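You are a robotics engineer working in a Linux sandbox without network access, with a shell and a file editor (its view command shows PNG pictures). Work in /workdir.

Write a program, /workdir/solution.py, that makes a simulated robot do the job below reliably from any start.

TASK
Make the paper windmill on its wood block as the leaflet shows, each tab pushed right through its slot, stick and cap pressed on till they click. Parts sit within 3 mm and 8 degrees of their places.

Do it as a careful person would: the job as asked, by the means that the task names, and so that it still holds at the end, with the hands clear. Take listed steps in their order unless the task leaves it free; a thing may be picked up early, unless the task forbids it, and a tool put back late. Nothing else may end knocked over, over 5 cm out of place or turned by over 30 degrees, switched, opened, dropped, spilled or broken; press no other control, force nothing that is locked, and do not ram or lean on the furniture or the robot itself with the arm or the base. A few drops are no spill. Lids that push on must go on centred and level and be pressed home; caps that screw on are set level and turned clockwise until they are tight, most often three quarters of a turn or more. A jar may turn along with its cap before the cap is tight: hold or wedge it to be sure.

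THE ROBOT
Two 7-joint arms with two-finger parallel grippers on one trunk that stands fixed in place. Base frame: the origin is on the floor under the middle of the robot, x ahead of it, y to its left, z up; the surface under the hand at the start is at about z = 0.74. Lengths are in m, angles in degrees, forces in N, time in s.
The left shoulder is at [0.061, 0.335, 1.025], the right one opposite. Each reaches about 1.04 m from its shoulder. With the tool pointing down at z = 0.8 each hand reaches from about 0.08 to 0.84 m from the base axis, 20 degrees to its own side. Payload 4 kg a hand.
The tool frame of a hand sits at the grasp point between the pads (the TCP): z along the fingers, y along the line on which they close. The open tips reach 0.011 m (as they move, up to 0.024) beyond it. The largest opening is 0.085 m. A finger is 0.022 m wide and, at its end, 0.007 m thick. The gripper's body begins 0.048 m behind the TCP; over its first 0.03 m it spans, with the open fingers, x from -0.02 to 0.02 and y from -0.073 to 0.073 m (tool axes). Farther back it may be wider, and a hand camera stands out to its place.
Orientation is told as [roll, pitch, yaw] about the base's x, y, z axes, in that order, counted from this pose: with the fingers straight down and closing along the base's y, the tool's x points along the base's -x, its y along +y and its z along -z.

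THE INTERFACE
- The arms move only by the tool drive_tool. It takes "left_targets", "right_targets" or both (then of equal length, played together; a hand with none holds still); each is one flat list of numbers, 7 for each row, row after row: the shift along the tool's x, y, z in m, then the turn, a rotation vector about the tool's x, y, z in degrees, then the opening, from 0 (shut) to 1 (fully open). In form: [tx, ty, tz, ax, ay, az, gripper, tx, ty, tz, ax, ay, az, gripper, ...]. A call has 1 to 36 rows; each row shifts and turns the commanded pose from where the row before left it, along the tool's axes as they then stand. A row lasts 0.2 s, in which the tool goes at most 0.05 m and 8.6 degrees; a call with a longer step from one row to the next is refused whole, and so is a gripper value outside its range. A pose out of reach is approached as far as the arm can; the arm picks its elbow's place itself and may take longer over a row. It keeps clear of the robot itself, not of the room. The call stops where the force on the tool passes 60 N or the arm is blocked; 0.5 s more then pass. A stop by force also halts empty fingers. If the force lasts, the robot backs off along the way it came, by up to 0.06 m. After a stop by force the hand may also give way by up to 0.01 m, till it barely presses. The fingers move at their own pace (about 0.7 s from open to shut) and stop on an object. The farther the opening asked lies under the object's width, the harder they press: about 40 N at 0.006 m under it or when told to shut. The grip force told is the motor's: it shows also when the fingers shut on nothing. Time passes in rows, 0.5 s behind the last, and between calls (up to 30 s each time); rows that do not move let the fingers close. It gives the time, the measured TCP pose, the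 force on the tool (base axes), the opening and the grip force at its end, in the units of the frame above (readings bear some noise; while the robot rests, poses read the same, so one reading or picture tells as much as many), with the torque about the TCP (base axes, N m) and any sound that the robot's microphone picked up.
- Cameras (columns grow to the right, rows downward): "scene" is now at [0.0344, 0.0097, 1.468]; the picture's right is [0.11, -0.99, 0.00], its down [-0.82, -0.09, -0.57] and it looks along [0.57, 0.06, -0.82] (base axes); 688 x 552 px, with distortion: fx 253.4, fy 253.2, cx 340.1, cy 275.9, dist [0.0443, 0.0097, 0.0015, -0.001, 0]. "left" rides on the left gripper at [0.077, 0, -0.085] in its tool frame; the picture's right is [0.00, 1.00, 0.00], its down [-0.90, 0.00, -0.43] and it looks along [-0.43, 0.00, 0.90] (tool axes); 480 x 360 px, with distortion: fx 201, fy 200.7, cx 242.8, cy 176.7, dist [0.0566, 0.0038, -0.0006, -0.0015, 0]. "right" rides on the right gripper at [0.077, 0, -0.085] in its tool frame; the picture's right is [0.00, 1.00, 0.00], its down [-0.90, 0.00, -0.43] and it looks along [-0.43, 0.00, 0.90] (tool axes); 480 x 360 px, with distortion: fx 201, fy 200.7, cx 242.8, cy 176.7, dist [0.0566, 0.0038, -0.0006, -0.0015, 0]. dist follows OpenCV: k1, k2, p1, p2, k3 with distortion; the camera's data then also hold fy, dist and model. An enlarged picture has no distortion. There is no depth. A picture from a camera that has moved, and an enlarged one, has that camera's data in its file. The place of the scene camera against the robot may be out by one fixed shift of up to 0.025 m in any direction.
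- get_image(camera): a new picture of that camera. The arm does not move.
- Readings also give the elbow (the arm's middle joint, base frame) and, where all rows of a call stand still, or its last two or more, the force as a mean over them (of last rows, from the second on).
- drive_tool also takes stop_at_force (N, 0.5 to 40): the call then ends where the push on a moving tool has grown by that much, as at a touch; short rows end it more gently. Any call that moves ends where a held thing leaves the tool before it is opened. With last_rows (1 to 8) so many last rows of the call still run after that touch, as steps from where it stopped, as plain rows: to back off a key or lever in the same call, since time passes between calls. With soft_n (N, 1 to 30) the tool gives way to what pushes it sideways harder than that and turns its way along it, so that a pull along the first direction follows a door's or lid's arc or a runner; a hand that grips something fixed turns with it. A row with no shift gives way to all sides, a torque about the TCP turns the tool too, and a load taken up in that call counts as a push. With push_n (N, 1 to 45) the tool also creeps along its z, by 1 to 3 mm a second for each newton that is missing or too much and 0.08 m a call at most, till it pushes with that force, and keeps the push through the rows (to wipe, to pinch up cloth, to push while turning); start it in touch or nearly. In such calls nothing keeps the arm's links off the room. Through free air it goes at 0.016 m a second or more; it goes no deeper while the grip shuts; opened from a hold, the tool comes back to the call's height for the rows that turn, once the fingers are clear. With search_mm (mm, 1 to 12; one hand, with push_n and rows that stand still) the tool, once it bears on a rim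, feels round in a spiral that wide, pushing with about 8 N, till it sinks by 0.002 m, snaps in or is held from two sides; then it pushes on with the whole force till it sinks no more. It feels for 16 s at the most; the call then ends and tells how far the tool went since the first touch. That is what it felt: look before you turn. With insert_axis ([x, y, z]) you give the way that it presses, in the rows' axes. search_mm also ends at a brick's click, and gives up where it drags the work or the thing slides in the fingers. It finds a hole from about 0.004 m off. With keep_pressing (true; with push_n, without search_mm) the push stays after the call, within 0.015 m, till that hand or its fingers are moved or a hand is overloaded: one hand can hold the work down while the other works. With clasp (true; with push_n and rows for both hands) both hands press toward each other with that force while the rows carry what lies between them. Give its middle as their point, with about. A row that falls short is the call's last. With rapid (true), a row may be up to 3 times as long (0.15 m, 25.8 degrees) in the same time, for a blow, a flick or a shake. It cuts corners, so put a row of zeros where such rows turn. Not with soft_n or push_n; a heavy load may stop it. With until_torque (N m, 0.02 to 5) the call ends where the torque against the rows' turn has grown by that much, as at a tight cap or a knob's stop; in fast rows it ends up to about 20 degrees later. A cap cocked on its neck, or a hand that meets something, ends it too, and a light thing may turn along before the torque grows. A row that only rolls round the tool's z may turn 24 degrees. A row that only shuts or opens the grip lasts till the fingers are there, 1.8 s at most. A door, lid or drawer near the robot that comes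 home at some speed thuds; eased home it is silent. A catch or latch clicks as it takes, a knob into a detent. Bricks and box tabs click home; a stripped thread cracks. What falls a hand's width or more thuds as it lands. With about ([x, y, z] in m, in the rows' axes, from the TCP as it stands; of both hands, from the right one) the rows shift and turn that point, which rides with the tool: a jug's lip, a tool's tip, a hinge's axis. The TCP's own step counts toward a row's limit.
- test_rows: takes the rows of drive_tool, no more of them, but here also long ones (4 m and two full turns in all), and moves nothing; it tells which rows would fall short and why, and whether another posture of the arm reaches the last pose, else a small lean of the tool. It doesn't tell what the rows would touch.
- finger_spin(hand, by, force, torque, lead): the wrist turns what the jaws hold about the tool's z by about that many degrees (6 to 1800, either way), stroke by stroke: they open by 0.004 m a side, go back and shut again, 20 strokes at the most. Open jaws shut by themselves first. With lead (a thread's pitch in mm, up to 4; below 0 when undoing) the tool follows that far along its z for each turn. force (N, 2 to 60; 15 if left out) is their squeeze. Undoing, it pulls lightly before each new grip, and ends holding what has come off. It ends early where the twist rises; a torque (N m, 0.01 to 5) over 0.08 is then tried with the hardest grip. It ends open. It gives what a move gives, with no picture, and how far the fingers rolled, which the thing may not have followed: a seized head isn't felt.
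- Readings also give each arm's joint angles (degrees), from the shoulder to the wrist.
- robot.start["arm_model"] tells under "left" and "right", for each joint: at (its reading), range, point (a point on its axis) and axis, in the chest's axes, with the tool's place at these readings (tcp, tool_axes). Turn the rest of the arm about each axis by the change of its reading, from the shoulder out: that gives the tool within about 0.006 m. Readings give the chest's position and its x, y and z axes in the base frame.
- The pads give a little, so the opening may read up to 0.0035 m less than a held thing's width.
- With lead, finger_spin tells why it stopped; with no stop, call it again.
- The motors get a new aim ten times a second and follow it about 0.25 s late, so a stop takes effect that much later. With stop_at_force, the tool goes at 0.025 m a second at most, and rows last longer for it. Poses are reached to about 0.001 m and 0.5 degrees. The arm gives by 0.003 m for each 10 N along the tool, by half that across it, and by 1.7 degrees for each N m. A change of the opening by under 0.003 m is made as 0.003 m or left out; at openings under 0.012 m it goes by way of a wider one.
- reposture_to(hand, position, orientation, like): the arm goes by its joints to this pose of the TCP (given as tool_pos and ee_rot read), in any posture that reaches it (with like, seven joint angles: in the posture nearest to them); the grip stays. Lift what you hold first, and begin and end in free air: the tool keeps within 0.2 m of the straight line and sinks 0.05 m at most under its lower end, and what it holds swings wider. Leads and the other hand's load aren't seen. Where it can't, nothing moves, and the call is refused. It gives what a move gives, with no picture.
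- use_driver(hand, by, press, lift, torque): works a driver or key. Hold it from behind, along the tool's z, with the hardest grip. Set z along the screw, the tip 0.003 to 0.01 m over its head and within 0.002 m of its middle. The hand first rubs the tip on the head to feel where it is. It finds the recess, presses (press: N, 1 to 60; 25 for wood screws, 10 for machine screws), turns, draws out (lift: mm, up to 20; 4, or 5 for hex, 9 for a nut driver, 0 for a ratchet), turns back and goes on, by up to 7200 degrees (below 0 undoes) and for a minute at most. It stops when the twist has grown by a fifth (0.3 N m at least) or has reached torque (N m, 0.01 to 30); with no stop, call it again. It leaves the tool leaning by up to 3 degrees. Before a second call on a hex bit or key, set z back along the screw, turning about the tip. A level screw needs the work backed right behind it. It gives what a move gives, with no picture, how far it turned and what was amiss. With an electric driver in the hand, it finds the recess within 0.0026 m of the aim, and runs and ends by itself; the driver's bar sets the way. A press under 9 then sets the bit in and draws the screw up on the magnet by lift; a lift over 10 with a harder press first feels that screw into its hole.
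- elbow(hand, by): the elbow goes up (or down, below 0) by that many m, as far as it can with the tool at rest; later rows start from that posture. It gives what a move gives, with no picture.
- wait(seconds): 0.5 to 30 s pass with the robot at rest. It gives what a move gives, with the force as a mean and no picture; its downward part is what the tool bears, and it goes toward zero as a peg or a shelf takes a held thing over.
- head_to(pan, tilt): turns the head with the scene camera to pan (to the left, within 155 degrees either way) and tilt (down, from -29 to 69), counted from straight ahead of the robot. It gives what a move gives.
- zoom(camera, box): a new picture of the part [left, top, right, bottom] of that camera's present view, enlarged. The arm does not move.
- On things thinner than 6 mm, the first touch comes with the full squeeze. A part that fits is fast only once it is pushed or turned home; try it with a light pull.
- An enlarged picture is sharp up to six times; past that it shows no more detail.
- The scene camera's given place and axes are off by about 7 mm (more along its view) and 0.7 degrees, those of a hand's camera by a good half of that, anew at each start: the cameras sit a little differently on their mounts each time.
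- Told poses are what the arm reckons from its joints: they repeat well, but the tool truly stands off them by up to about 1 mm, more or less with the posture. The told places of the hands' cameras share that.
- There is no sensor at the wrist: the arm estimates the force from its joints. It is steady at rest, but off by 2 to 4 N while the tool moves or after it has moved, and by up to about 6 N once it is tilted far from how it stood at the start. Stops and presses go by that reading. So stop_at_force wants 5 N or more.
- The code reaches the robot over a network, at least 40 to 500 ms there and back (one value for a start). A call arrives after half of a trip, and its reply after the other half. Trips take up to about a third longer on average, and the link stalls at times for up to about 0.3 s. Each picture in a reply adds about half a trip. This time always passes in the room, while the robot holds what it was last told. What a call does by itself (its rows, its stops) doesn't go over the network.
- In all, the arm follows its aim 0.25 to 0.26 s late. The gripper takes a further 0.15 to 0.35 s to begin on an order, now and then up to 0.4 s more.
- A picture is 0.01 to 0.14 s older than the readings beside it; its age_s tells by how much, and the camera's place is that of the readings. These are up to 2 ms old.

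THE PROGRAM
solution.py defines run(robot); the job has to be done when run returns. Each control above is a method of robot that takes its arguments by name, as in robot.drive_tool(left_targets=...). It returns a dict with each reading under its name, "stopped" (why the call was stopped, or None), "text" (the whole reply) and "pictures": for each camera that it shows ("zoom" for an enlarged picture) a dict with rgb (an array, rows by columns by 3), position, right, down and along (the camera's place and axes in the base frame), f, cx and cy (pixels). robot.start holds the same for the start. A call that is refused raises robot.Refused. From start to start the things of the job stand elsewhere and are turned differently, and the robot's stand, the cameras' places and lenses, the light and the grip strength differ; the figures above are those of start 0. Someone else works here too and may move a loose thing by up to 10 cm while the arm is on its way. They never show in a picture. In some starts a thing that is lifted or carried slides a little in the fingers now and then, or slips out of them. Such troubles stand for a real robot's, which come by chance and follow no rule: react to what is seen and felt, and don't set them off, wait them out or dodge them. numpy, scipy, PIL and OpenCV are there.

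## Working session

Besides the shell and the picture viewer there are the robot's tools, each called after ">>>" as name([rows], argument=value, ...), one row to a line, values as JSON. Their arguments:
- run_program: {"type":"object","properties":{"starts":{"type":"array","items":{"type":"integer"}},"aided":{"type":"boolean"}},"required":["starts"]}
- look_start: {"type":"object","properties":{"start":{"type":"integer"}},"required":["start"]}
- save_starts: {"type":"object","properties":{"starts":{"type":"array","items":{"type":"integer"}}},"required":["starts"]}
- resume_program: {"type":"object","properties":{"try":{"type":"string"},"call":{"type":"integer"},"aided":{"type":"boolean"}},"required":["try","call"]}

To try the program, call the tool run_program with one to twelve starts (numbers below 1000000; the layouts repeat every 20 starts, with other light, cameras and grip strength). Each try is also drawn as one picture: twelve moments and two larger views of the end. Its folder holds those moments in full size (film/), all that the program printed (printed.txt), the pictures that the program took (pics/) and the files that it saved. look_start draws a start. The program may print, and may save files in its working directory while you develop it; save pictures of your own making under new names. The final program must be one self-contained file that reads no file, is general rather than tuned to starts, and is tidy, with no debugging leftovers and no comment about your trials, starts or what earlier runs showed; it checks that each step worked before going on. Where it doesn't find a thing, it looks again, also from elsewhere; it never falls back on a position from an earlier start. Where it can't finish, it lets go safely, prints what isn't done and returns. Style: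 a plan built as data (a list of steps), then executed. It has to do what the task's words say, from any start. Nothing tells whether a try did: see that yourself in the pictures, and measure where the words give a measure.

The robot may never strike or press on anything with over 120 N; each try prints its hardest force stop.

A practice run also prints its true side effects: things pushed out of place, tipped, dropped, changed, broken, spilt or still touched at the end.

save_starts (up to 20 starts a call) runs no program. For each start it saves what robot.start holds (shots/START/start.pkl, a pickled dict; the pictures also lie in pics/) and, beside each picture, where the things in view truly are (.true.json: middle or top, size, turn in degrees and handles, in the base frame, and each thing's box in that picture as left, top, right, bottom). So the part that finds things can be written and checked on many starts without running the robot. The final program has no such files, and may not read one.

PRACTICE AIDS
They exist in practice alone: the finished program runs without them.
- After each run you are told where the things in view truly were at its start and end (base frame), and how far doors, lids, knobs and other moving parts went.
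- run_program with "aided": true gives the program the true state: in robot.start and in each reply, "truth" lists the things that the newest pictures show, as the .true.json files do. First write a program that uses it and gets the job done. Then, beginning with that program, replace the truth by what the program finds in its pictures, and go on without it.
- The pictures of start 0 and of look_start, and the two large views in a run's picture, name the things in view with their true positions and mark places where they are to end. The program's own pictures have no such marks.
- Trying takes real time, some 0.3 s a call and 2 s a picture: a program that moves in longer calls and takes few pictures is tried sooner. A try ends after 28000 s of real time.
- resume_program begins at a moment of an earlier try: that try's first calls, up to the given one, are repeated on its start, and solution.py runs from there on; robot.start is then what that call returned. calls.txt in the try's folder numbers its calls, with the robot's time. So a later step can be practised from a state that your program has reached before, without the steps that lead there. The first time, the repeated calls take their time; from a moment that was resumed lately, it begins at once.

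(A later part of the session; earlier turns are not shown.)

```bash
cd /workdir; cat src/d_job.py src/e_card.py
```

```text
# ---------------------------------------------------------------- the work place

PARKED = Pose(vec(400, -450, 1050), attitude(0, 0, 90), 85.0)
TABLE_HEIGHT = 740.0
# With this lean, a hand's camera looks straight down on what is between the fingertips.
LEAN, PLACING_AZIMUTH = 37.0, 100.0
# A part is taken with one of these leans and put down with the other, which gives it a quarter turn.
TURNING_LEANS, TURNING_BACK = (55.0, -35.0), 5.0


def insist(found, what):
    if found is None:
        raise Failed(f"{what} was not found")
    return found


class Job:
    """The two hands and what has been found out about the work so far."""

    def __init__(self, robot):
        self.link = Link(robot)
        self.left, self.right = Hand(self.link, "left"), Hand(self.link, "right")
        self.board = self.card = self.hub = self.handle = self.stick = self.pin = None
        self.loose, self.creased, self.shade, self.hold = [], set(), 1, None
        self.seating_depth = 46.0

    @property
    def clear_height(self):
        return self.board.origin[2] + 105

    def floor_under(self, point):
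        """The height of the table or of the fixture under a point."""
        tops = [middle[2] + half[2] for middle, half, azimuth in FIXTURES
                if (np.abs(relative(level_frame(vec(*middle), azimuth), relative(self.board, point))) < np.add(half, 3))[:2].all()]
        return self.board.origin[2] + max([TABLE_TOP, *tops])

    def obstacles(self, floor, apart_from):
        """What stands above the level `floor`, as boxes; a loose part at `apart_from` is left out."""
        boxes = [Box(level_frame(within(self.board, *middle), facing(self.board) + azimuth), half) for middle, half, azimuth in FIXTURES]
        boxes.append(Box(level_frame(self.card.origin - UP * 30, facing(self.card) + 45), (101, 101, 31 + 40 * bool(self.creased))))
        boxes += [Box(level_frame(part.middle, turn), (9, 3.8, 9)) for part in self.loose for turn in (0, 45, 90, 135)
                  if np.linalg.norm(flat(part.middle - apart_from)) > 12]
        return [box for box in boxes if box.frame.origin[2] + box.half[2] > floor + 0.5]

    def look_down(self, hand, point, rot, radius, distance=175.0):
        """An enlarged picture of a point from straight above it."""
        goal = hand.viewpoint(point + UP * distance, rot, 85.0 if distance > 200 else 60.0)
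        near = np.linalg.norm(flat(goal.tip - hand.pose.tip)) < 100 and np.linalg.norm(rotvec_of(rot @ hand.rot.T)) < 10
        hand.travel(goal, -np.inf if near else self.clear_height)
        return hand.look(point, radius)

    def surveys(self):
        """Wide pictures of the place of the loose parts first, then of the rest of the table."""
        for x, y, azimuth in ((0, 200, 90), (30, 230, 130), (0, -20, 90), (0, -240, 90), (-60, 200, 60)):
            eye = within(self.board, x, y, 350)
            self.left.travel(self.left.viewpoint(eye, attitude(azimuth, 14)), self.clear_height)
            view = self.left.snap()
            under = at_height(eye, self.board.origin[2] + BOARD_TOP + 7)
            self.loose = [Part(kind, middle, None, 0.0) for kind in (BEAD, CAP) for middle, _, _ in blobs(view, kind, under, 280, 1.0)
                          if self.pin is None or np.linalg.norm(flat(view.towards(middle, self.pin[2] + 15) - self.pin)) > 25]
            yield view


def calibrate(hand, card, attitudes, height):
    """Look at the card from several sides, to learn where it is and how the camera sits on the hand."""
    views, guesses = [], []
    for rot in attitudes:
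        pose = hand.viewpoint(card.origin, rot)
        _, down, along = hand.eye(pose)[1].T
        hand.travel(shifted(pose, -220 * unit(along - 0.15 * down)), height)
        view = hand.look(card.origin, 85)
        found = find_hub(view, card.origin, 45)
        if found is not None:
            card = turned_nearest(found, facing(card))
            views.append(view)
            guesses.append(card)
    if len(views) < len(attitudes) - 1:
        raise Failed(f"the {hand.side} camera did not see the card")
    card, hand.mount = fit_card(views, guesses, calibrate=True)
    return card


def sight_card(job):
    """Roughly where the card lies, from the head or else from the left hand."""
    near = vec(500, 60, TABLE_HEIGHT - TABLE_TOP)
    for box in ([190, 190, 490, 380], [100, 130, 400, 370], [290, 130, 590, 370]):
        card = find_hub(View(job.link.call("zoom", camera="scene", box=box)["pictures"]["zoom"]), near, 250)
        if card is not None:
            return card
    for y in (0, 150, -150):
        card = find_hub(job.look_down(job.left, near + vec(0, y, 0), attitude(110, 20), 200, 300), near + vec(0, y, 0), 200)
        if card is not None:
            return card
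    raise Failed("the card was not found")


def find_work(job):
    job.right.travel(PARKED)
    card = turned_nearest(sight_card(job), -45)
    job.left.joints.left_bound = card.origin[1] + 440
    job.card = calibrate(job.left, card, [attitude(90, 30, 0), attitude(0, 0, 90), attitude(0, 0, 0), attitude(0, 0, -90), attitude(80, 35)], -np.inf)
    job.board = level_frame(job.card.origin, facing(job.card) + 45)


# ---------------------------------------------------------------- the stick

def see_handle(job, lean):
    handle = job.handle or level_frame(within(job.board, 0, -308, BLOCK_TOP), facing(job.board) - 90)
    for distance, radius in ((175, 45), (260, 90), (175, 45)):
        view = job.look_down(job.left, within(handle, 32, 0), attitude(facing(handle) + 180, lean), radius, distance)
        found = find_handle(view, handle)
        if found is not None and distance < 200 and np.linalg.norm(found.origin - handle.origin) < 10:
            return found
        handle = found or handle
    raise Failed("the handle was not found")


def stick_on(handle):
    return Frame(within(handle, HANDLE_PEGS[0] - STICK_HOLES[0], 0, STICK_THICK), handle.axes)


def stick_grip(stick, lean, depth):
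    """The hand across the stick between its holes, its lowest corner `depth` under the stick's top."""
    rot = attitude(facing(stick) + 180, lean)
    return Pose(within(stick, 30, 0, -depth) + 11 * rot[:, 0], rot, 12.0)


def see_stick(job):
    for view in job.surveys():
        stick = find_stick(view, within(job.board, 0, 165, -12), 130)
        if stick is not None:
            return stick
    raise Failed("the stick was not found")


def set_stick(job):
    """Take the stick and set its holes over the handle's pegs."""
    hand = job.left
    stick = see_stick(job)
    rough = stick_on(level_frame(within(job.board, 0, -308, BLOCK_TOP), facing(job.board) - 90))
    lean = max((15, 20, 25, 30, 35), key=lambda a: min(hand.joints.ease(stick_grip(stick, a, 0), stick_grip(rough, a, 0)), 25) - a / 4)
    job.handle = job.handle or see_handle(job, lean)
    view = job.look_down(hand, within(stick, 38, 0), attitude(facing(stick) + 180, lean), 40, 165)
    stick = insist(find_holes(view, stick, 12), "the stick")
    note("stick", stick.origin, facing(stick), "lean", lean)
    grip = stick_grip(stick, lean, STICK_THICK + 2)
    hand.settle(shifted(opened(grip, 30), UP * 10))
    hand.bear_down(opened(grip, 30), 3)
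    hand.take(grip.gap, 2 * STICK_HALF[1], "the stick")
    held, goal = hand.pose, stick_on(job.handle)
    hand.rise(20, 5)
    for miss in ((0, 0), (0.5, 0), (-0.5, 0)):
        hand.travel(shifted(carrying(held, stick, goal), goal.axes @ vec(0, 36, 22)), goal.origin[2] + 22)
        guess = carried(stick, held, hand.pose)
        stick, held = insist(find_holes(hand.look(within(guess, 38, 0), 35), guess, 8), "the stick in the hand"), hand.pose
        note("in hand", relative(guess, stick.origin), facing(stick) - facing(guess))
        stick = stick._replace(origin=at_height(stick.origin, guess.origin[2]))
        seat = shifted(carrying(held, stick, goal), goal.axes @ vec(*miss, 0))
        hand.settle(shifted(seat, UP * 8))
        left = hand.bear_down(seat)
        note("stick down", hand.pose.tip - seat.tip, hand.reading("wrist_force"), job.link.clicks)
        if left < 3.9:
            hand.rise(0.5)
            hand.release(28)
            hand.rise(12)
            return
        hand.rise(15, 5)
    raise Failed("the stick did not go over the pegs")


def press_stick(job):
    stick = stick_on(job.handle)
    press_home(job, within(stick, 38, 0), job.left.rot, "the stick")


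def locate_pin(job):
    stick = stick_on(job.handle)
    for azimuth in (PLACING_AZIMUTH, PLACING_AZIMUTH + 30):
        job.pin = find_pin(job.look_down(job.left, within(stick, STICK_PIN, 0), attitude(azimuth, LEAN), 30), stick)
        if job.pin is not None:
            note("pin", job.pin, relative(stick, job.pin))
            return
    raise Failed("the pin was not found")


def press_home(job, top, rot, what):
    """Press straight down with the shut fingers until it clicks; `top` is where the pressed spot ends up."""
    hand, before = job.left, job.link.clicks
    home = Pose(top + 11 * rot[:, 0], rot, 0.0)
    hand.grip(0)
    hand.settle(shifted(home, UP * 8))
    for depth in (5, 7, 8.5, 10):
        hand.move(*[shifted(home, -UP * depth)] * 3, step=2.5)
        note("press", depth, hand.pose.tip - home.tip, hand.reading("wrist_force"), job.link.clicks)
        if job.link.clicks > before:
            break
    hand.go(shifted(home, UP * 8), shifted(home, UP * 30))
    if job.link.clicks == before:
        raise Failed(f"{what} did not click")


# ---------------------------------------------------------------- the beads and the cap

def part_grip(job, part, azimuth, lean, back=0.0, lift=0.0):
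    """The hand on a part, its lowest corner `back` from the part's middle towards the wrist."""
    rot, side = attitude(azimuth, lean), np.sign(lean)
    corner = at_height(part.middle, job.floor_under(part.middle) + part.kind.bare + lift) + side * back * heading(azimuth)
    return Pose(corner + side * 11 * rot[:, 0], rot, part.kind.width - 6)


def best_grip(job, part, stances, backs=(0, 3, 6)):
    """Among these (azimuth, lean), the grip with most room for hand and arm: (merit, pose, azimuth, lean)."""
    boxes, rated = job.obstacles(job.floor_under(part.middle), part.middle), []
    for azimuth, lean in stances:
        grips = {(back, lift): part_grip(job, part, azimuth, lean, back, lift) for back in backs for lift in (0, 2.5)}
        room, grip = max(((min(clearance(opened(grip, part.kind.width + 10), boxes), 4) - (back - backs[0]) / 6 - lift / 3, grip)
                          for (back, lift), grip in grips.items()), key=lambda rating: rating[0])
        ease = job.left.joints.ease(grip, shifted(grip, UP * 60))
        rated.append((min(room, ease / 4) + min(ease, 30) / 30 - abs(wrap(azimuth - PLACING_AZIMUTH)) / 400, grip, azimuth, lean))
    return max(rated, key=lambda rating: rating[0])


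def upright_grip(job, part):
    return best_grip(job, part, [(azimuth, LEAN) for azimuth in range(-180, 180, 15)])


def inspect(job, part):
    """Look at a part from straight above, to learn exactly where and how it stands."""
    rot, near = upright_grip(job, part)[1].rot, part.middle
    for radius in (28, 60, 28):
        near = at_height(near, job.floor_under(near) + 8)
        view = job.look_down(job.left, near, rot, radius)
        found = blobs(view, part.kind, near, radius, 0.25)
        if found and radius < 30 and np.linalg.norm(found[0][0] - near) < 8:
            seen = insist(describe(view, part.kind, found[0][0]), f"the {part.kind.name}")
            height = part.kind.width if seen.stance == "lying" else part.kind.height
            return seen._replace(middle=at_height(seen.middle, job.floor_under(seen.middle) + height / 2))
        near = found[0][0] if found else near
    raise Failed(f"the {part.kind.name} was not found")


def find_part(job, kind):
    """The loose part of this kind that is easiest to take."""
    for _ in job.surveys():
        found = [part for part in job.loose if part.kind is kind]
        if found:
            return inspect(job, max(found, key=lambda part: upright_grip(job, part)[0]))
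    raise Failed(f"the {kind.name} was not found")


def take(job, part, grip):
    """Shut the fingers on a part and lift it."""
    hand, ready = job.left, opened(grip, part.kind.width + 10)
    near = np.linalg.norm(flat(ready.tip - hand.pose.tip)) < 30 and np.linalg.norm(rotvec_of(ready.rot @ hand.rot.T)) < 5
    hand.travel(shifted(ready, UP * 20), -np.inf if near else job.clear_height)
    if hand.feel(ready, step=4):
        raise Failed(f"something is in the way beside the {part.kind.name}")
    hand.settle(ready)
    hand.take(grip.gap, part.kind.width, f"the {part.kind.name}")
    note("take", hand.pose.tip - grip.tip, hand.width)
    hand.rise(30)
    return hand.taken_at


def turning_place(job, part):
    """A free spot on the board, and an azimuth, at which the hand can lean far either way."""
    rated = []
    for x, y in product((-90, 0, 90), (-160, 215, 265)):
        spot = part._replace(middle=within(job.board, x, y, BOARD_TOP + 8))
        boxes = job.obstacles(spot.middle[2] - 8, part.middle)
        for azimuth in range(0, 360, 30):
            grips = [opened(part_grip(job, spot, azimuth, lean, TURNING_BACK), 45) for lean in TURNING_LEANS]
            if min(clearance(grip, boxes) for grip in grips) > 8 and clearance(Pose(spot.middle, DOWNWARD, 20.0), boxes) > 8:
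                rated.append((min(job.left.joints.ease(*grips), 25) - np.linalg.norm(spot.middle - part.middle) / 100, spot, azimuth))
    if not rated:
        raise Failed(f"there is no room to turn the {part.kind.name} over")
    return max(rated, key=lambda rating: rating[0])[1:]


def stand_up(job, part):
    """Turn a part over, a quarter turn at a time, until it stands upright."""
    hand, known = job.left, None
    for _ in range(6):
        if part.stance == "upright":
            return part
        azimuths = range(0, 360, 15) if part.stance != "lying" else (part.azimuth, part.azimuth + 180)
        stances = [(a, lean) for a in azimuths for lean in TURNING_LEANS
                   if known is None or part.stance != "lying" or heading(a) @ known * lean > 0]
        merit, grip, _, lean = best_grip(job, part, stances, (TURNING_BACK,))
        end_lean = sum(TURNING_LEANS) - lean
        if merit < 1:
            merit, grip, _, lean = best_grip(job, part, [(a, lean) for a in azimuths for lean in (10, 25)])
            end_lean = lean
        spot, azimuth = turning_place(job, part)
        note("turn", merit, lean, end_lean, spot.middle, azimuth)
        held = take(job, part, grip)
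        rot = attitude(azimuth, end_lean)
        down = Pose(spot.middle + rot @ held.rot.T @ (held.tip - part.middle), rot, held.gap)
        drop = max(part.kind.height, part.kind.width) / 2
        low = min(outline(down)[:, 2].min(), spot.middle[2] - drop)
        down = shifted(down, UP * (job.floor_under(spot.middle) - low))
        hand.travel(shifted(down, UP * 6), job.clear_height)
        hand.feel(shifted(down, -UP * 3), 8)
        hand.rise(1)
        hand.release(part.kind.width + 10)
        hand.rise(30)
        turn = rot @ held.rot.T
        known = turn @ (-UP if part.stance == "upside down" else known) if part.stance == "upside down" or known is not None else None
        part = inspect(job, spot)
    raise Failed(f"the {part.kind.name} could not be stood upright")


def see_held(job, part, held):
    """Where the middle of the part in the hand now is."""
    hand = job.left
    guess = carried(level_frame(part.middle, 0), held, hand.pose).origin
    top = guess + UP * (part.kind.height / 2 - 1)
    found = blobs(hand.look(top, 22), part.kind, top, 16, 0.15)
    if not found or not hand.holds(part.kind.width):
        raise Failed(f"the {part.kind.name} has slipped out of the fingers")
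    note("held", found[0][0] - top, found[0][1].sum() * 0.15 ** 2)
    return at_height(found[0][0], guess[2])


def on_pin(job, view, kind, rest):
    top = job.pin + UP * (rest + kind.height - 1)
    note("on pin", [(b[0] - top, b[1].sum() * 0.04) for b in blobs(view, kind, top, 16, 0.2)])
    return any(np.linalg.norm(middle - top) < 3.5 for middle, _, _ in blobs(view, kind, top, 16, 0.2))


def thread_part(job, kind, rest):
    """Put a part on the pin; its foot ends `rest` above the stick."""
    hand = job.left
    part = stand_up(job, find_part(job, kind))
    held = take(job, part, upright_grip(job, part)[1])
    seat = job.pin + UP * (rest + kind.height / 2)
    entry = PIN_LENGTH - rest
    rot = attitude(PLACING_AZIMUTH, LEAN)
    goal = Pose(seat + rot @ held.rot.T @ (held.tip - part.middle), rot, held.gap)
    hand.travel(shifted(goal, UP * (entry + 8)), job.clear_height)
    goal = shifted(hand.pose, seat - see_held(job, part, held))
    hand.settle(shifted(goal, UP * (entry + 2)))
    left = hand.bear_down(shifted(goal, UP * (entry - 5)))
    note("entered", left, hand.pose.tip - goal.tip - UP * entry, hand.reading("wrist_force"))
    if left > 3:
        raise Failed(f"the {kind.name} did not go on the pin")
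    touched = hand.feel(shifted(hand.pose, UP * (goal.tip[2] + 2 - hand.pose.tip[2])), 12, 3)
    note("down", touched, hand.pose.tip - goal.tip, hand.reading("wrist_force"), job.link.clicks)
    hand.release(kind.width + 5)
    hand.rise(45)
    if not on_pin(job, hand.look(seat, 22), kind, rest):
        raise Failed(f"the {kind.name} is not on the pin")


# ---------------------------------------------------------------- the card onto the pin

# The card is pinched at this point of its rim, on the strip that does not fold.
PINCH_AT, PINCH_DEPTH, PINCH_TILT = (113.6, -25.9), 16.0, 10.0


def under_rim(card, azimuth, tilt, depth, lift):
    """The open hand lying nearly level, its lower finger `depth` under the card's rim and raising it by `lift`."""
    rot = attitude(azimuth, 90 - tilt, 90)
    upward = rot[:, 1] * np.sign(rot[2, 1])
    rim = within(card, *PINCH_AT, lift - CARD_THICK) - heading(azimuth) * lift ** 2 / 330
    return Pose(rim + rot[:, 2] * depth + upward * 10, rot, 20.0)


def see_card(job, hand, view, guess, level=True):
    """The card's frame from one picture."""
    found = insist(find_hub(view, guess.origin, 25), "the card")
    guess = Frame(found.origin, turned(UP * wrap(facing(found) - facing(guess), 90)) @ guess.axes)
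    return fit_card([view], [guess], level=level)[0]


def take_card(job):
    """Slip a finger under the card's rim, raise the rim until the hand lies in the card's plane, and pinch it."""
    hand = job.right
    card = job.card = see_card(job, job.left, job.look_down(job.left, job.card.origin, attitude(PLACING_AZIMUTH, 25), 85, 240), job.card)
    note("card", card.origin - job.board.origin, facing(card))
    card = card._replace(origin=at_height(card.origin, job.board.origin[2]))
    job.left.travel(shifted(job.left.pose, vec(0, 100, 100)))
    azimuth = facing(card) - 33
    entry = under_rim(card, azimuth, 33, PINCH_DEPTH + 3, -1.5)
    hand.travel(shifted(entry, 36 * heading(azimuth) + UP * 15), job.clear_height + 20)
    hand.settle(shifted(entry, 36 * heading(azimuth)))
    hand.go(entry, step=8)
    hand.go(*(under_rim(card, azimuth, 33 + s * (PINCH_TILT - 33), PINCH_DEPTH + 3 - 3 * s, 25 * s) for s in (0.25, 0.5, 0.75, 1, 1)), step=3, turn=3)
    hand.take(0, CARD_THICK, "the card")
    note("pinch", hand.width, hand.reading("wrist_force"))
    axes = turned(heading(azimuth + 90) * -PINCH_TILT) @ card.axes
    return Frame(hand.pose.tip - hand.rot[:, 2] * (PINCH_DEPTH + 1) - axes @ vec(*PINCH_AT, -CARD_THICK / 2), axes)


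def thread_card(job):
    hand, top = job.right, job.pin + UP * PIN_LENGTH
    card, held = take_card(job), hand.pose
    goal = carrying(held, card, Frame(top + UP * 12, turned(UP * wrap(facing(job.board) - 55 - facing(card))) @ card.axes))
    hand.rise(30, 6)
    hand.go(*(pose._replace(tip=at_height(pose.tip, top[2] + 65)) for pose in (held, goal)), goal, step=25, turn=4)
    job.left.travel(job.left.viewpoint(job.pin + UP * 290, attitude(PLACING_AZIMUTH, LEAN), 60.0))
    for height in (5, 2):
        guess = carried(card, held, hand.pose)
        card, held = see_card(job, job.left, job.left.look(guess.origin, 85), guess, level=False), hand.pose
        note("card in hand", card.origin - guess.origin, rotvec_of(card.axes @ guess.axes.T), card.origin - top)
        hand.settle(shifted(held, top + UP * height - card.origin))
    over = shifted(held, top - card.origin)
    hand.go(shifted(over, -UP * 3), step=1)
    hand.go(shifted(over, -UP * 7), shifted(over, -UP * 7), step=1)
    guess = carried(card, held, hand.pose)
    card, held = see_card(job, job.left, job.left.look(guess.origin, 85), guess, level=False), hand.pose
    note("card on pin", card.origin - guess.origin, rotvec_of(card.axes @ guess.axes.T), card.origin - top, hand.reading("wrist_force"))
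    job.left.look(top, 12)
    if card.origin[2] > top[2] - 3.5:
        raise Failed("the card did not go on the pin")
    hand.go(shifted(hand.pose, -UP * 5), step=1.5)
    hand.release(14)
    hand.go(shifted(hand.pose, -flat(hand.rot[:, 2]) * 45), step=5)
    hand.rise(70)
    guess = level_frame(job.pin + UP * (BEAD.height + CARD_THICK), facing(card))
    job.card = see_card(job, job.left, job.left.look(guess.origin, 85), guess, level=False)
    note("card left", job.card.origin - guess.origin, rotvec_of(job.card.axes @ guess.axes.T))
    job.card = level_frame(guess.origin, facing(job.card))
```

```bash
cd /workdir; cat src/f_fold.py src/z_plan.py; cat dev/dbg.py dev/t1.py dev/mk.sh
```

```text
# ---------------------------------------------------------------- turning the card on the pin

# Each vane is folded while its cut points this way.
STATION = -70.0
# The lean and the force with which the left hand holds the card down: folded vanes must pass under it, or the right hand work beside it.
FOR_TURNING, FOR_FOLDING = (30.0, 10.0), (40.0, 22.0)


def clamp_pose(job, lean):
    """The left fingers on the card either side of the pin, leaning away from the vane at the station."""
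    rot = attitude(STATION + 180, lean, 0)
    return Pose(job.card.origin - 11 * rot[:, 0], rot, 9.0)


def drawn_back(pose, by):
    return shifted(pose, -by * pose.rot[:, 2])


def hold_down(job, hold):
    """Press the card onto the bead; half folded, it would tip over if it were left alone."""
    if job.hold == hold:
        return
    hand, (lean, force) = job.left, hold
    clamp = clamp_pose(job, lean)
    if job.hold is None:
        hand.travel(drawn_back(clamp, 45), job.card.origin[2] + 45)
        hand.settle(drawn_back(clamp, 3))
    else:
        hand.go(clamp, turn=4)
    job.hold = hold
    hand.keep_pressing(force)
    note("clamp", hand.pose.tip - clamp.tip, hand.reading("wrist_force"), hand.width)


def let_up(job):
    """Take the left hand off the card, and out of the right camera's way."""
    if job.hold is not None:
        job.hold = None
        job.left.go(drawn_back(opened(job.left.pose, 13), 3), drawn_back(opened(job.left.pose, 13), 45), step=8)
    job.left.travel(shifted(clamp_pose(job, 40), heading(STATION + 180) * 110 + UP * 90), job.clear_height)


def measure_card(job):
    """The right hand learns how its camera sits, and where the card lies."""
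    let_up(job)
    attitudes = [attitude(-85, 40, 180), attitude(-110, 25, 135), attitude(-100, 10, 45), attitude(-70, 30, 90)]
    hub = calibrate(job.right, job.card, attitudes, -np.inf)
    job.shade = np.sign(strips_seen(job.right.look(hub.origin, 100), hub, 5))
    job.hub = hub._replace(origin=hub.origin - UP * 0.5)
    note("hub", job.hub.origin - job.card.origin, facing(job.hub) - facing(job.card), job.right.mount, job.shade)


def see_hub(job):
    """Measure the card with the right hand's camera, from the posture in which that hand folds."""
    hand, middle = job.right, job.hub.origin + 15 * heading(STATION)
    pose = hand.viewpoint(middle, attitude(STATION, 30, 90), 60.0)
    _, down, along = hand.eye(pose)[1].T
    hand.travel(shifted(pose, -220 * unit(along - 0.15 * down)), middle[2] + 70)
    view = hand.look(middle, 100)
    job.hub = insist(find_wheel(view, job.hub, job.shade), "the card on the pin")
    job.card = job.card._replace(axes=job.hub.axes)
    return view


def push_round(job, by):
    """Turn the card by pushing the edge of a strip with the shut fingers."""
    hand = job.right
    number = round(wrap(-110 - by / 2 - facing(job.hub)) / 90) % 4
    u, v, normal = (112, -27.5, -45) if by > 0 else (105, -1, 90) if number in job.creased else (107, 32.5, 45)

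    def pusher(angle, clear=0.0):
        frame = level_frame(job.hub.origin, facing(job.hub) + 90 * number + angle)
        azimuth = facing(frame) + wrap(normal - 90, 180)
        return Pose(within(frame, *(vec(u, v) + (11 + clear) * polar(normal)), -6.5), attitude(azimuth, 12, 90), 0.0)

    hand.travel(shifted(pusher(0, 8), UP * 14), job.hub.origin[2] + 60)
    hand.go(pusher(0, 8), step=8)
    hand.go(*(pusher(angle) for angle in np.linspace(0, by, int(abs(by) / 6) + 2)), pusher(by), pusher(by, 8), step=8)
    job.hub = level_frame(job.hub.origin, facing(job.hub) + by / 2)
    hand.go(shifted(hand.pose, UP * 65), step=25)


def turn_card(job, azimuth):
    """Turn the card until its first vane points that way."""
    for _ in range(8):
        see_hub(job)
        by = wrap(azimuth - facing(job.hub))
        note("to turn", by)
        if abs(by) < 4:
            return
        push_round(job, np.clip(by, -100, 100))
    raise Failed("the card did not turn as far as it should")


# ---------------------------------------------------------------- folding

# The ends of the pads are rounded, so they hold a fold as if they were this much farther apart.
PAD_ROUNDING = 1.7
# Angles of the vane, of its tip and of the hand, on the way to the slot and on into it.
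TO_THE_SLOT = [(54, 152, 28), (60, 156, 24), (66, 155, 22)]
INTO_THE_SLOT = [(69, 153.5, 20), (72, 152.5, 18), (75, 152, 16), (78, 151.5, 15), (80, 152, 14)]


def jaws(vane, corner, gap, tilt, finger, v=15.0):
    """The hand astride a fold, with the end of one pad (finger -1 is the inner, 1 the outer) at corner = (u, z)."""
    u, z = corner - finger * gap / 2 * polar(-tilt)
    return Pose(within(vane, u, v, z), attitude(facing(vane), tilt, 90), gap)


def jaws_round(vane, vane_angle, tip_angle, tilt, width):
    """The hand that holds the vane and its tip at these angles: the inner pad's end on the tip, the outer pad on the vane."""
    along, off, closing = polar(vane_angle + tip_angle), polar(vane_angle + tip_angle - 90), polar(-tilt)
    span = width + PAD_ROUNDING
    if vane_angle <= 90 - tilt:
        reach = (span - CARD_THICK + CARD_THICK / 2 * off @ closing) / -(along @ closing)
    else:
        outside = polar(vane_angle - 90)
        reach = (CARD_THICK / 2 * (1 - off @ outside) - span * closing @ outside) / (along @ outside)
    return jaws(vane, ridge_of(vane_angle) + reach * along + CARD_THICK / 2 * off + PAD_ROUNDING / 2 * closing, width, tilt, -1)


def crease(job, vane, still_flat):
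    """Bend the tip up and then the vane, each from below with the outer finger."""
    hand, tip_hinge, hinge = job.right, vec(VANE_HINGE + VANE_LENGTH, 5), vec(VANE_HINGE, 0)

    def outer(corner, gap=60.0, v=25.0):
        return jaws(vane, np.array(corner), gap, 35, 1, v)

    if still_flat:
        hand.go(outer((140, 40), v=15), outer((137, -14), v=15), step=25)
        arc = [(122, -14), (121.5, -1.5), *(tip_hinge + 50 * polar(t) - 14 * polar(55) for t in (20, 35, 55)),
               *(tip_hinge + 36 * polar(t) for t in (75, 95, 115, 125))]
        hand.go(*(outer(corner, v=15) for corner in arc), step=7)
        hinges(job, "A")
        hand.go(*(outer(tip_hinge + 36 * polar(t), v=15) for t in (100, 75)), outer((92, 8), v=15), outer((78, -12), 40), step=10)
        hand.go(outer((69, -14), 40), step=6)
    else:
        hand.go(outer((87, 60)), outer((87, 50)), outer((82, 5)), step=10)
    hand.go(outer((69, 0), 45), *(outer(hinge + 32 * polar(t) - 12 * polar(55)) for t in (30, 55)),
            *(outer(hinge + 21 * polar(t)) for t in (75, 95)), step=6)
    hinges(job, "B")
    hand.go(outer((65, 17)), outer((95, 25)), *(jaws(vane, vec(u, z), 60, 35, -1) for u, z in ((46, 94), (85, 85), (80, 55))), step=14)
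    hinges(job, "C-")


def tuck(job, vane):
    """Roll the tip inwards between the jaws until its tab clicks into the slot."""
    hand, before = job.right, job.link.clicks
    hand.go(*(jaws(vane, vec(u, z), gap, 35, -1) for u, z, gap in ((72, 55, 45), (45, 55, 45), (33, 45, 45), (30, 35, 45), (35, 29, 35))),
            jaws_round(vane, 46, 135, 35, 24), *[jaws_round(vane, 50, 145, 33, 16)] * 3, step=6)
    hinges(job, "C")
    width = hand.width
    for shapes in (TO_THE_SLOT, *([shape] for shape in INTO_THE_SLOT)):
        poses = [jaws_round(vane, *shape, width)._replace(gap=hand.gap) for shape in shapes]
        hand.go(*poses, poses[-1], step=2.5)
        hinges(job, (shapes[-1], width))
        if job.link.clicks > before:
            break
    clear = opened(hand.pose, 34)
    hand.go(clear, clear, clear, shifted(clear, -50 * clear.rot[:, 2] + 8 * vane.axes[:, 0]), step=12)
    if job.link.clicks == before:
        raise Failed("the tab did not click into its slot")


def seat(job, vane):
    """Push the ridge towards the hub with the shut fingertips, which drives the tab on."""
    def tips(u, z):
        return jaws(vane, vec(u, z), 0, 45, 0, 22)

    job.right.travel(tips(70, 62))
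    job.right.go(*[tips(67, 36)] * 2, tips(61, 31.5), step=12)
    job.right.go(*[tips(job.seating_depth, 31.5)] * 3, step=2)
    hinges(job, "seat %.1f" % job.seating_depth)
    job.right.go(tips(56, 38), tips(66, 67), step=8)


def fold_vane(job, number):
    """Bring a vane to the station, fold it, and drive its tab right through the slot."""
    job.now = number
    hold_down(job, FOR_TURNING)
    turn_card(job, STATION - 90 * number)
    hold_down(job, FOR_FOLDING)
    if not fold_angle(see_hub(job), quarter_turned(job.hub, number)):
        still_flat = number not in job.creased
        job.creased.add(number)
        crease(job, quarter_turned(job.hub, number), still_flat)
        tuck(job, quarter_turned(job.hub, number))
    for _ in range(4):
        seat(job, quarter_turned(job.hub, number))
        angle = fold_angle(see_hub(job), quarter_turned(job.hub, number))
        hinges(job, "seen %.1f" % angle)
        if angle == 0:
            raise Failed("the tab has come out of its slot")
        if angle >= SHUT_ANGLE - 2.5:
            return
        job.seating_depth = max(job.seating_depth - 2.5, 38.5)
    raise Failed("the tab did not go right through its slot")


# ---------------------------------------------------------------- finishing

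def loose_tabs(view, wheel):
    angles = [fold_angle(view, quarter_turned(wheel, number)) for number in range(4)]
    note("angles", np.array(angles))
    return [number for number, angle in enumerate(angles) if angle < SHUT_ANGLE - 7]


def true_up(job):
    """Turn the wheel to stand as on the leaflet, and fold again any vane whose tab has worked loose."""
    for _ in range(3):
        hold_down(job, FOR_TURNING)
        turn_card(job, facing(job.board) - 45)
        let_up(job)
        loose = loose_tabs(see_hub(job), job.hub)
        if not loose:
            return
        for number in loose:
            fold_vane(job, number)
    raise Failed("the tabs do not stay in their slots")


def see_wheel(job):
    """Look straight down on the folded wheel, whose middle is where the pin now stands."""
    job.right.travel(PARKED, job.clear_height)
    view = job.look_down(job.left, job.card.origin, attitude(PLACING_AZIMUTH, LEAN), 100, 230)
    job.card = insist(find_wheel(view, job.card, job.shade), "the wheel")
    job.pin = at_height(job.card.origin, job.pin[2])
    return view


def press_cap(job):
    press_home(job, job.pin + UP * (CAP_REST + 1 + CAP.height), attitude(PLACING_AZIMUTH, LEAN), "the cap")


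def check_windmill(job):
    """See that the cap and the tabs are in place and the wheel stands as it should, and take the hands away."""
    view = see_wheel(job)
    if loose_tabs(view, job.card):
        raise Failed("a tab is out of its slot")
    if not on_pin(job, view, CAP, CAP_REST):
        raise Failed("the cap is not on the pin")
    let_up(job)
    if abs(wrap(facing(job.board) - 45 - facing(job.card))) > 5:
        turn_card(job, facing(job.board) - 45)
        job.right.travel(PARKED, job.clear_height)


# ---------------------------------------------------------------- the plan

Step = namedtuple("Step", "what action arguments")
TRIES = 4

PLAN = [
    Step("find the card and the board", find_work, ()),
    Step("set the stick on the handle's pegs", set_stick, ()),
    Step("press the stick on", press_stick, ()),
    Step("find the pin", locate_pin, ()),
    Step("put the first bead on the pin", thread_part, (BEAD, 0.0)),
    Step("put the card on the pin", thread_card, ()),
    Step("measure the card on the pin", measure_card, ()),
    *(Step(f"fold vane {number + 1} and push its tab through its slot", fold_vane, (number,)) for number in range(4)),
    *(Step(f"press tab {number + 1} home once more", fold_vane, (number,)) for number in range(4)),
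    Step("turn the wheel to stand as on the leaflet", true_up, ()),
    Step("find the pin in the wheel", see_wheel, ()),
    Step("put the second bead on the pin", thread_part, (BEAD, BEAD_REST)),
    Step("put the cap on the pin", thread_part, (CAP, CAP_REST)),
    Step("press the cap on", press_cap, ()),
    Step("check the windmill", check_windmill, ()),
]


def let_go(job):
    """Put back what a hand still holds, and lift both hands off the work."""
    for hand in (job.right, job.left):
        if hand is job.left and job.hold is not None:
            continue
        try:
            if hand.taken_at is not None and hand.width > hand.gap + 2:
                hand.travel(shifted(hand.taken_at, UP * 8), job.clear_height)
                hand.bear_down(shifted(hand.taken_at, UP * 1), 2)
            if hand.taken_at is not None:
                hand.release(hand.gap + 16)
            if job.board is not None and hand.pose.tip[2] < job.clear_height - 5:
                hand.rise(job.clear_height - hand.pose.tip[2], 20)
        except Failed as trouble:
            print(f"While letting go: {trouble}.")


def perform(job, step):
    for _ in range(TRIES):
        try:
            step.action(job, *step.arguments)
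            return True
        except Failed as trouble:
            print(f"Trying to {step.what}: {trouble}.")
            let_go(job)
    return False


def run(robot):
    job = Job(robot)
    for index, step in enumerate(PLAN):
        if not perform(job, step):
            print("Not done: " + "; ".join(left.what for left in PLAN[index:]) + ".")
            return
    print("The windmill is finished.")

# ---- development hooks (not part of the final program)
import pickle, os, time
from PIL import Image
_count=[0]; TAG=['']
_call=Link.call
def _logged(self, control, **a):
    r=_call(self, control, **a); _count[0]+=1
    for k,p in (r.get('pictures') or {}).items():
        side=a.get('camera','scene')
        tool=Rotation.from_euler("xyz", self.readings[side+'_ee_rot'], degrees=True).as_matrix() @ DOWNWARD if side!='scene' else np.eye(3)
        os.makedirs('v',exist_ok=True)
        pickle.dump(dict(pic=p,tool=tool,side=side,read={k:v for k,v in self.readings.items() if k!='pictures'}),open('v/%03d_%s.pkl'%(_count[0],TAG[0]),'wb'))
    if control in ('drive_tool','reposture_to','elbow','wait'):
        R=self.readings
        with open('log.txt','a') as f:
            for h in ('left','right'):
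                if h+'_targets' in a or a.get('hand')==h: print(_count[0],TAG[0],R['t'],h[0],len(a.get(h+'_targets',[]))//7,np.round(1000*np.array(R[h+'_tool_pos']),1),R[h+'_ee_rot'],'w',R[h+'_grip_width'],'F',R[h+'_wrist_force'],'J',np.round(R[h+'_joint angles']).astype(int),'E',np.round(1000*np.array(R[h+'_elbow'])).astype(int),r.get('stopped') or '',*[l for l in r['text'].splitlines() if l.startswith('heard')],file=f)
    if r.get('stopped'): print('   call',_count[0],r['stopped'][:90])
    return r
Link.call=_logged
def truth(link,name,all=False):
    o=[t for t in link.readings.get('truth',[]) if t['name']==name]
    return o if all else (o[0] if o else None)
def state(h):
    r=h.link.readings
    print('  ',h.side,'t',r['t'],'tip',h.pose.tip.round(1),'w',round(h.width,1),'F',h.reading('wrist_force'),'J',h.reading('joint angles').round().astype(int))
np.set_printoptions(linewidth=200,suppress=True,precision=2)
def note(*a):
    with open('notes.txt','a') as f: print('#%d'%_count[0],*[round(float(x),2) if isinstance(x,(float,np.floating)) else x for x in a],file=f)
_print=print
def print(*a,**k):
    if 'file' not in k: note(*a)
    _print(*a,**k)
_settle=Hand.settle
def _s(self,goal):
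    n=_count[0]; _settle(self,goal)
    if not self.is_at(goal,1.3): note('settle',_count[0]-n,self.pose.tip-goal.tip,rotvec_of(self.rot@goal.rot.T))
Hand.settle=_s
import base64
def save_job(job,name):
    d={k:(tuple(v) if isinstance(v,Frame) else v) for k,v in job.__dict__.items() if k not in('link','left','right','loose')}
    d={k:('F',v) if isinstance(job.__dict__[k],Frame) else ('V',v) for k,v in d.items()}
    d['_h']={h.side:(h.mount,h.gap,h.joints.__dict__) for h in (job.left,job.right)}
    d['_pics']={k:{a:b for a,b in p.items() if a!='rgb'} for k,p in job.link.robot.start['pictures'].items()}
    d['_start']={k:job.link.robot.start[k] for k in ('arm_model','chest position')}; d['_n']=_count[0]; d['_read']={k:v for k,v in job.link.readings.items() if k!='pictures'}
    pickle.dump(d,open('job_%s.pkl'%name,'wb')); note('== saved',name,'t',job.link.readings['t'])
def load_job(robot,blob):
    d=pickle.loads(base64.b64decode(blob)); robot.start.update({**d.pop('_read'),**robot.start,**d.pop('_start')}); robot.start['pictures']=d.pop('_pics'); _count[0]=d.pop('_n')
    job=Job(robot)
    for side,(m,g,j) in d.pop('_h').items(): h=getattr(job,side); h.mount,h.gap=m,g; h.joints.__dict__.update(j)
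    for k,(t,v) in d.items(): setattr(job,k,Frame(*v) if t=='F' else v)
    return job
def hinges(job,tag):
    l=job.link.readings; d={t['name']:t for t in l.get('truth',[])}
    n=('first','second','third','fourth')[job.now]
    g=lambda k:d.get('windmill card %s %s'%(n,k),{}).get('now')
    c=d.get('windmill card',{})
    note(str(tag)[:14],*([g('vane'),g('tip'),'tilt',c.get('tilt')] if d else []),'F',round(float(np.linalg.norm(l['right_wrist_force'])),1),'clicks',job.link.clicks)
import traceback
_perform=perform
def run(robot):
    job=load_job(robot,BLOB) if BLOB else Job(robot)
    for i in range(FIRST,min(LAST,len(PLAN)-1)+1):
        TAG[0]='s%d'%i
        try: ok=perform(job,PLAN[i])
        except Exception: print(traceback.format_exc()[-700:]); return
        if not ok: print('NOT DONE',PLAN[i].what); return
        save_job(job,'s%d'%i)
    print('FINISHED')
#!/bin/bash
# mk.sh TAIL [job.pkl|-] [FIRST] [LAST] -> solution.py with debug hooks
cd /workdir
cat src/*.py dev/dbg.py > solution.py
if [ -f "$2" ]; then echo "BLOB='$(base64 -w0 $2)'" >> solution.py; else echo "BLOB=None" >> solution.py; fi
echo "FIRST,LAST=${3:-0},${4:-99}" >> solution.py
cat $1 >> solution.py
python3 -m pyflakes solution.py 2>/dev/null | grep -v 'imported but' ; python3 -c "compile(open('/workdir/solution.py').read(),'s','exec')"
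```

```bash
cd /workdir; cat /tmp/t5.py; cat /tmp/t4.py; cat dev/lib.py dev/show.py; ls runs | tail -15
```

```text
exec(open('/workdir/dev/lib.py').read())
last=None
for f in sorted(glob.glob(f'runs/{sys.argv[1]}/v/*.pkl')):
    v=load(f); d={t['name']:t for t in v.read.get('truth',[])}
    o=[(n[-6:],[round(1000*x) for x in d[n]['centre']],d[n]['tilt']) for n in ('bamboo handle','pinned stick','windmill card') if n in d]
    k=[x for x in o if x[0]=='handle']
    if k and k!=last: print(v.name,v.read['t'],*o); last=k
exec(open('/workdir/dev/lib.py').read())
last=-99
for f in sorted(glob.glob(f'runs/{sys.argv[1]}/v/*.pkl')):
    v=load(f); d={t['name']:t for t in v.read.get('truth',[])}
    if v.read['t']-last<35: continue
    last=v.read['t']; o=[]
    for n in ('first','second','third','fourth'):
        a,b=(d.get('windmill card %s %s'%(n,k),{}).get('now') for k in('vane','tip'))
        o.append('%5.1f/%5.1f d%4.1f'%(a,b,0.5-35.9*np.sin(np.radians(a))-50.3*np.sin(np.radians(a+b))) if a and b and a>30 else ' '*17)
    print(v.name,v.read['t'],' | '.join(o))
import glob,pickle,sys,os
from PIL import Image, ImageDraw
for _f in sorted(glob.glob('/workdir/src/*.py')): exec(compile(open(_f).read(),_f,'exec'))
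np.set_printoptions(linewidth=200,suppress=True,precision=2)
def files(run,tag=''): return sorted(glob.glob(f'/workdir/runs/{run}*/v/*{tag}.pkl'))
def load(f,mount=np.zeros(6)):
    d=pickle.load(open(f,'rb')); v=View(d['pic'],d['tool'],mount); v.read=d['read']; v.name=os.path.basename(f)[:-4]; v.side=d['side']; return v
def sheet(ims,cols,scale=1,names=None,out='/tmp/m.png'):
    ims=[Image.fromarray(np.clip(i,0,255).astype(np.uint8)).convert('RGB') for i in ims]
    ims=[i.resize((int(i.width*scale),int(i.height*scale)),Image.LANCZOS) for i in ims]
    w=max(i.width for i in ims); h=max(i.height for i in ims); M=Image.new('RGB',(w*cols,h*((len(ims)+cols-1)//cols)))
    for k,i in enumerate(ims):
        if names: ImageDraw.Draw(i).text((3,3),names[k],fill=(0,255,0))
        M.paste(i,((k%cols)*w,(k//cols)*h))
    M.save(out)
def calib(run,tag='cal',z=776):
    vs=[load(f) for f in files(run,tag)]
    gs=[turned_nearest(find_hub(v,v.towards(v.origin+v.ray((240,180)),z),40),-45) for v in vs]
    return fit_card(vs,gs,True)
def gridded(P,step=10):
    im=np.clip(P.rgb,0,255).astype(np.uint8).copy(); n=P.middle
    for k in range(-40,41):
        x=int(round(n[0]+k*step/P.grain)); y=int(round(n[1]+k*step/P.grain))
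        if 0<=x<im.shape[1]: im[::3,x]=(0,255,0); cv2.putText(im,str(k*step),(x+2,22),0,0.35,(0,255,255))
        if 0<=y<im.shape[0]: im[y,::3]=(0,255,0); cv2.putText(im,str(k*step),(2,y-2),0,0.35,(0,255,255))
    return im
exec(open('/workdir/dev/lib.py').read())
# show.py run cols scale [tag|a-b ...]
fs=[]
for t in sys.argv[4:] or ['']:
    if t[0:1].isdigit():
        a,b=(t.split('-')*2)[:2]; fs+=[f for f in files(sys.argv[1]) if int(a)<=int(os.path.basename(f)[:3])<=int(b)]
    else: fs+=files(sys.argv[1],t)
vs=[load(f) for f in fs]; sheet([v.rgb for v in vs],int(sys.argv[2]),float(sys.argv[3]),[v.name for v in vs])
028_start5
029_start13
030_start13
031_start20
031_start21
031_start22
031_start23
031_start24
031_start25
031_start26
031_start27
031_start28
031_start29
031_start30
031_start31
```

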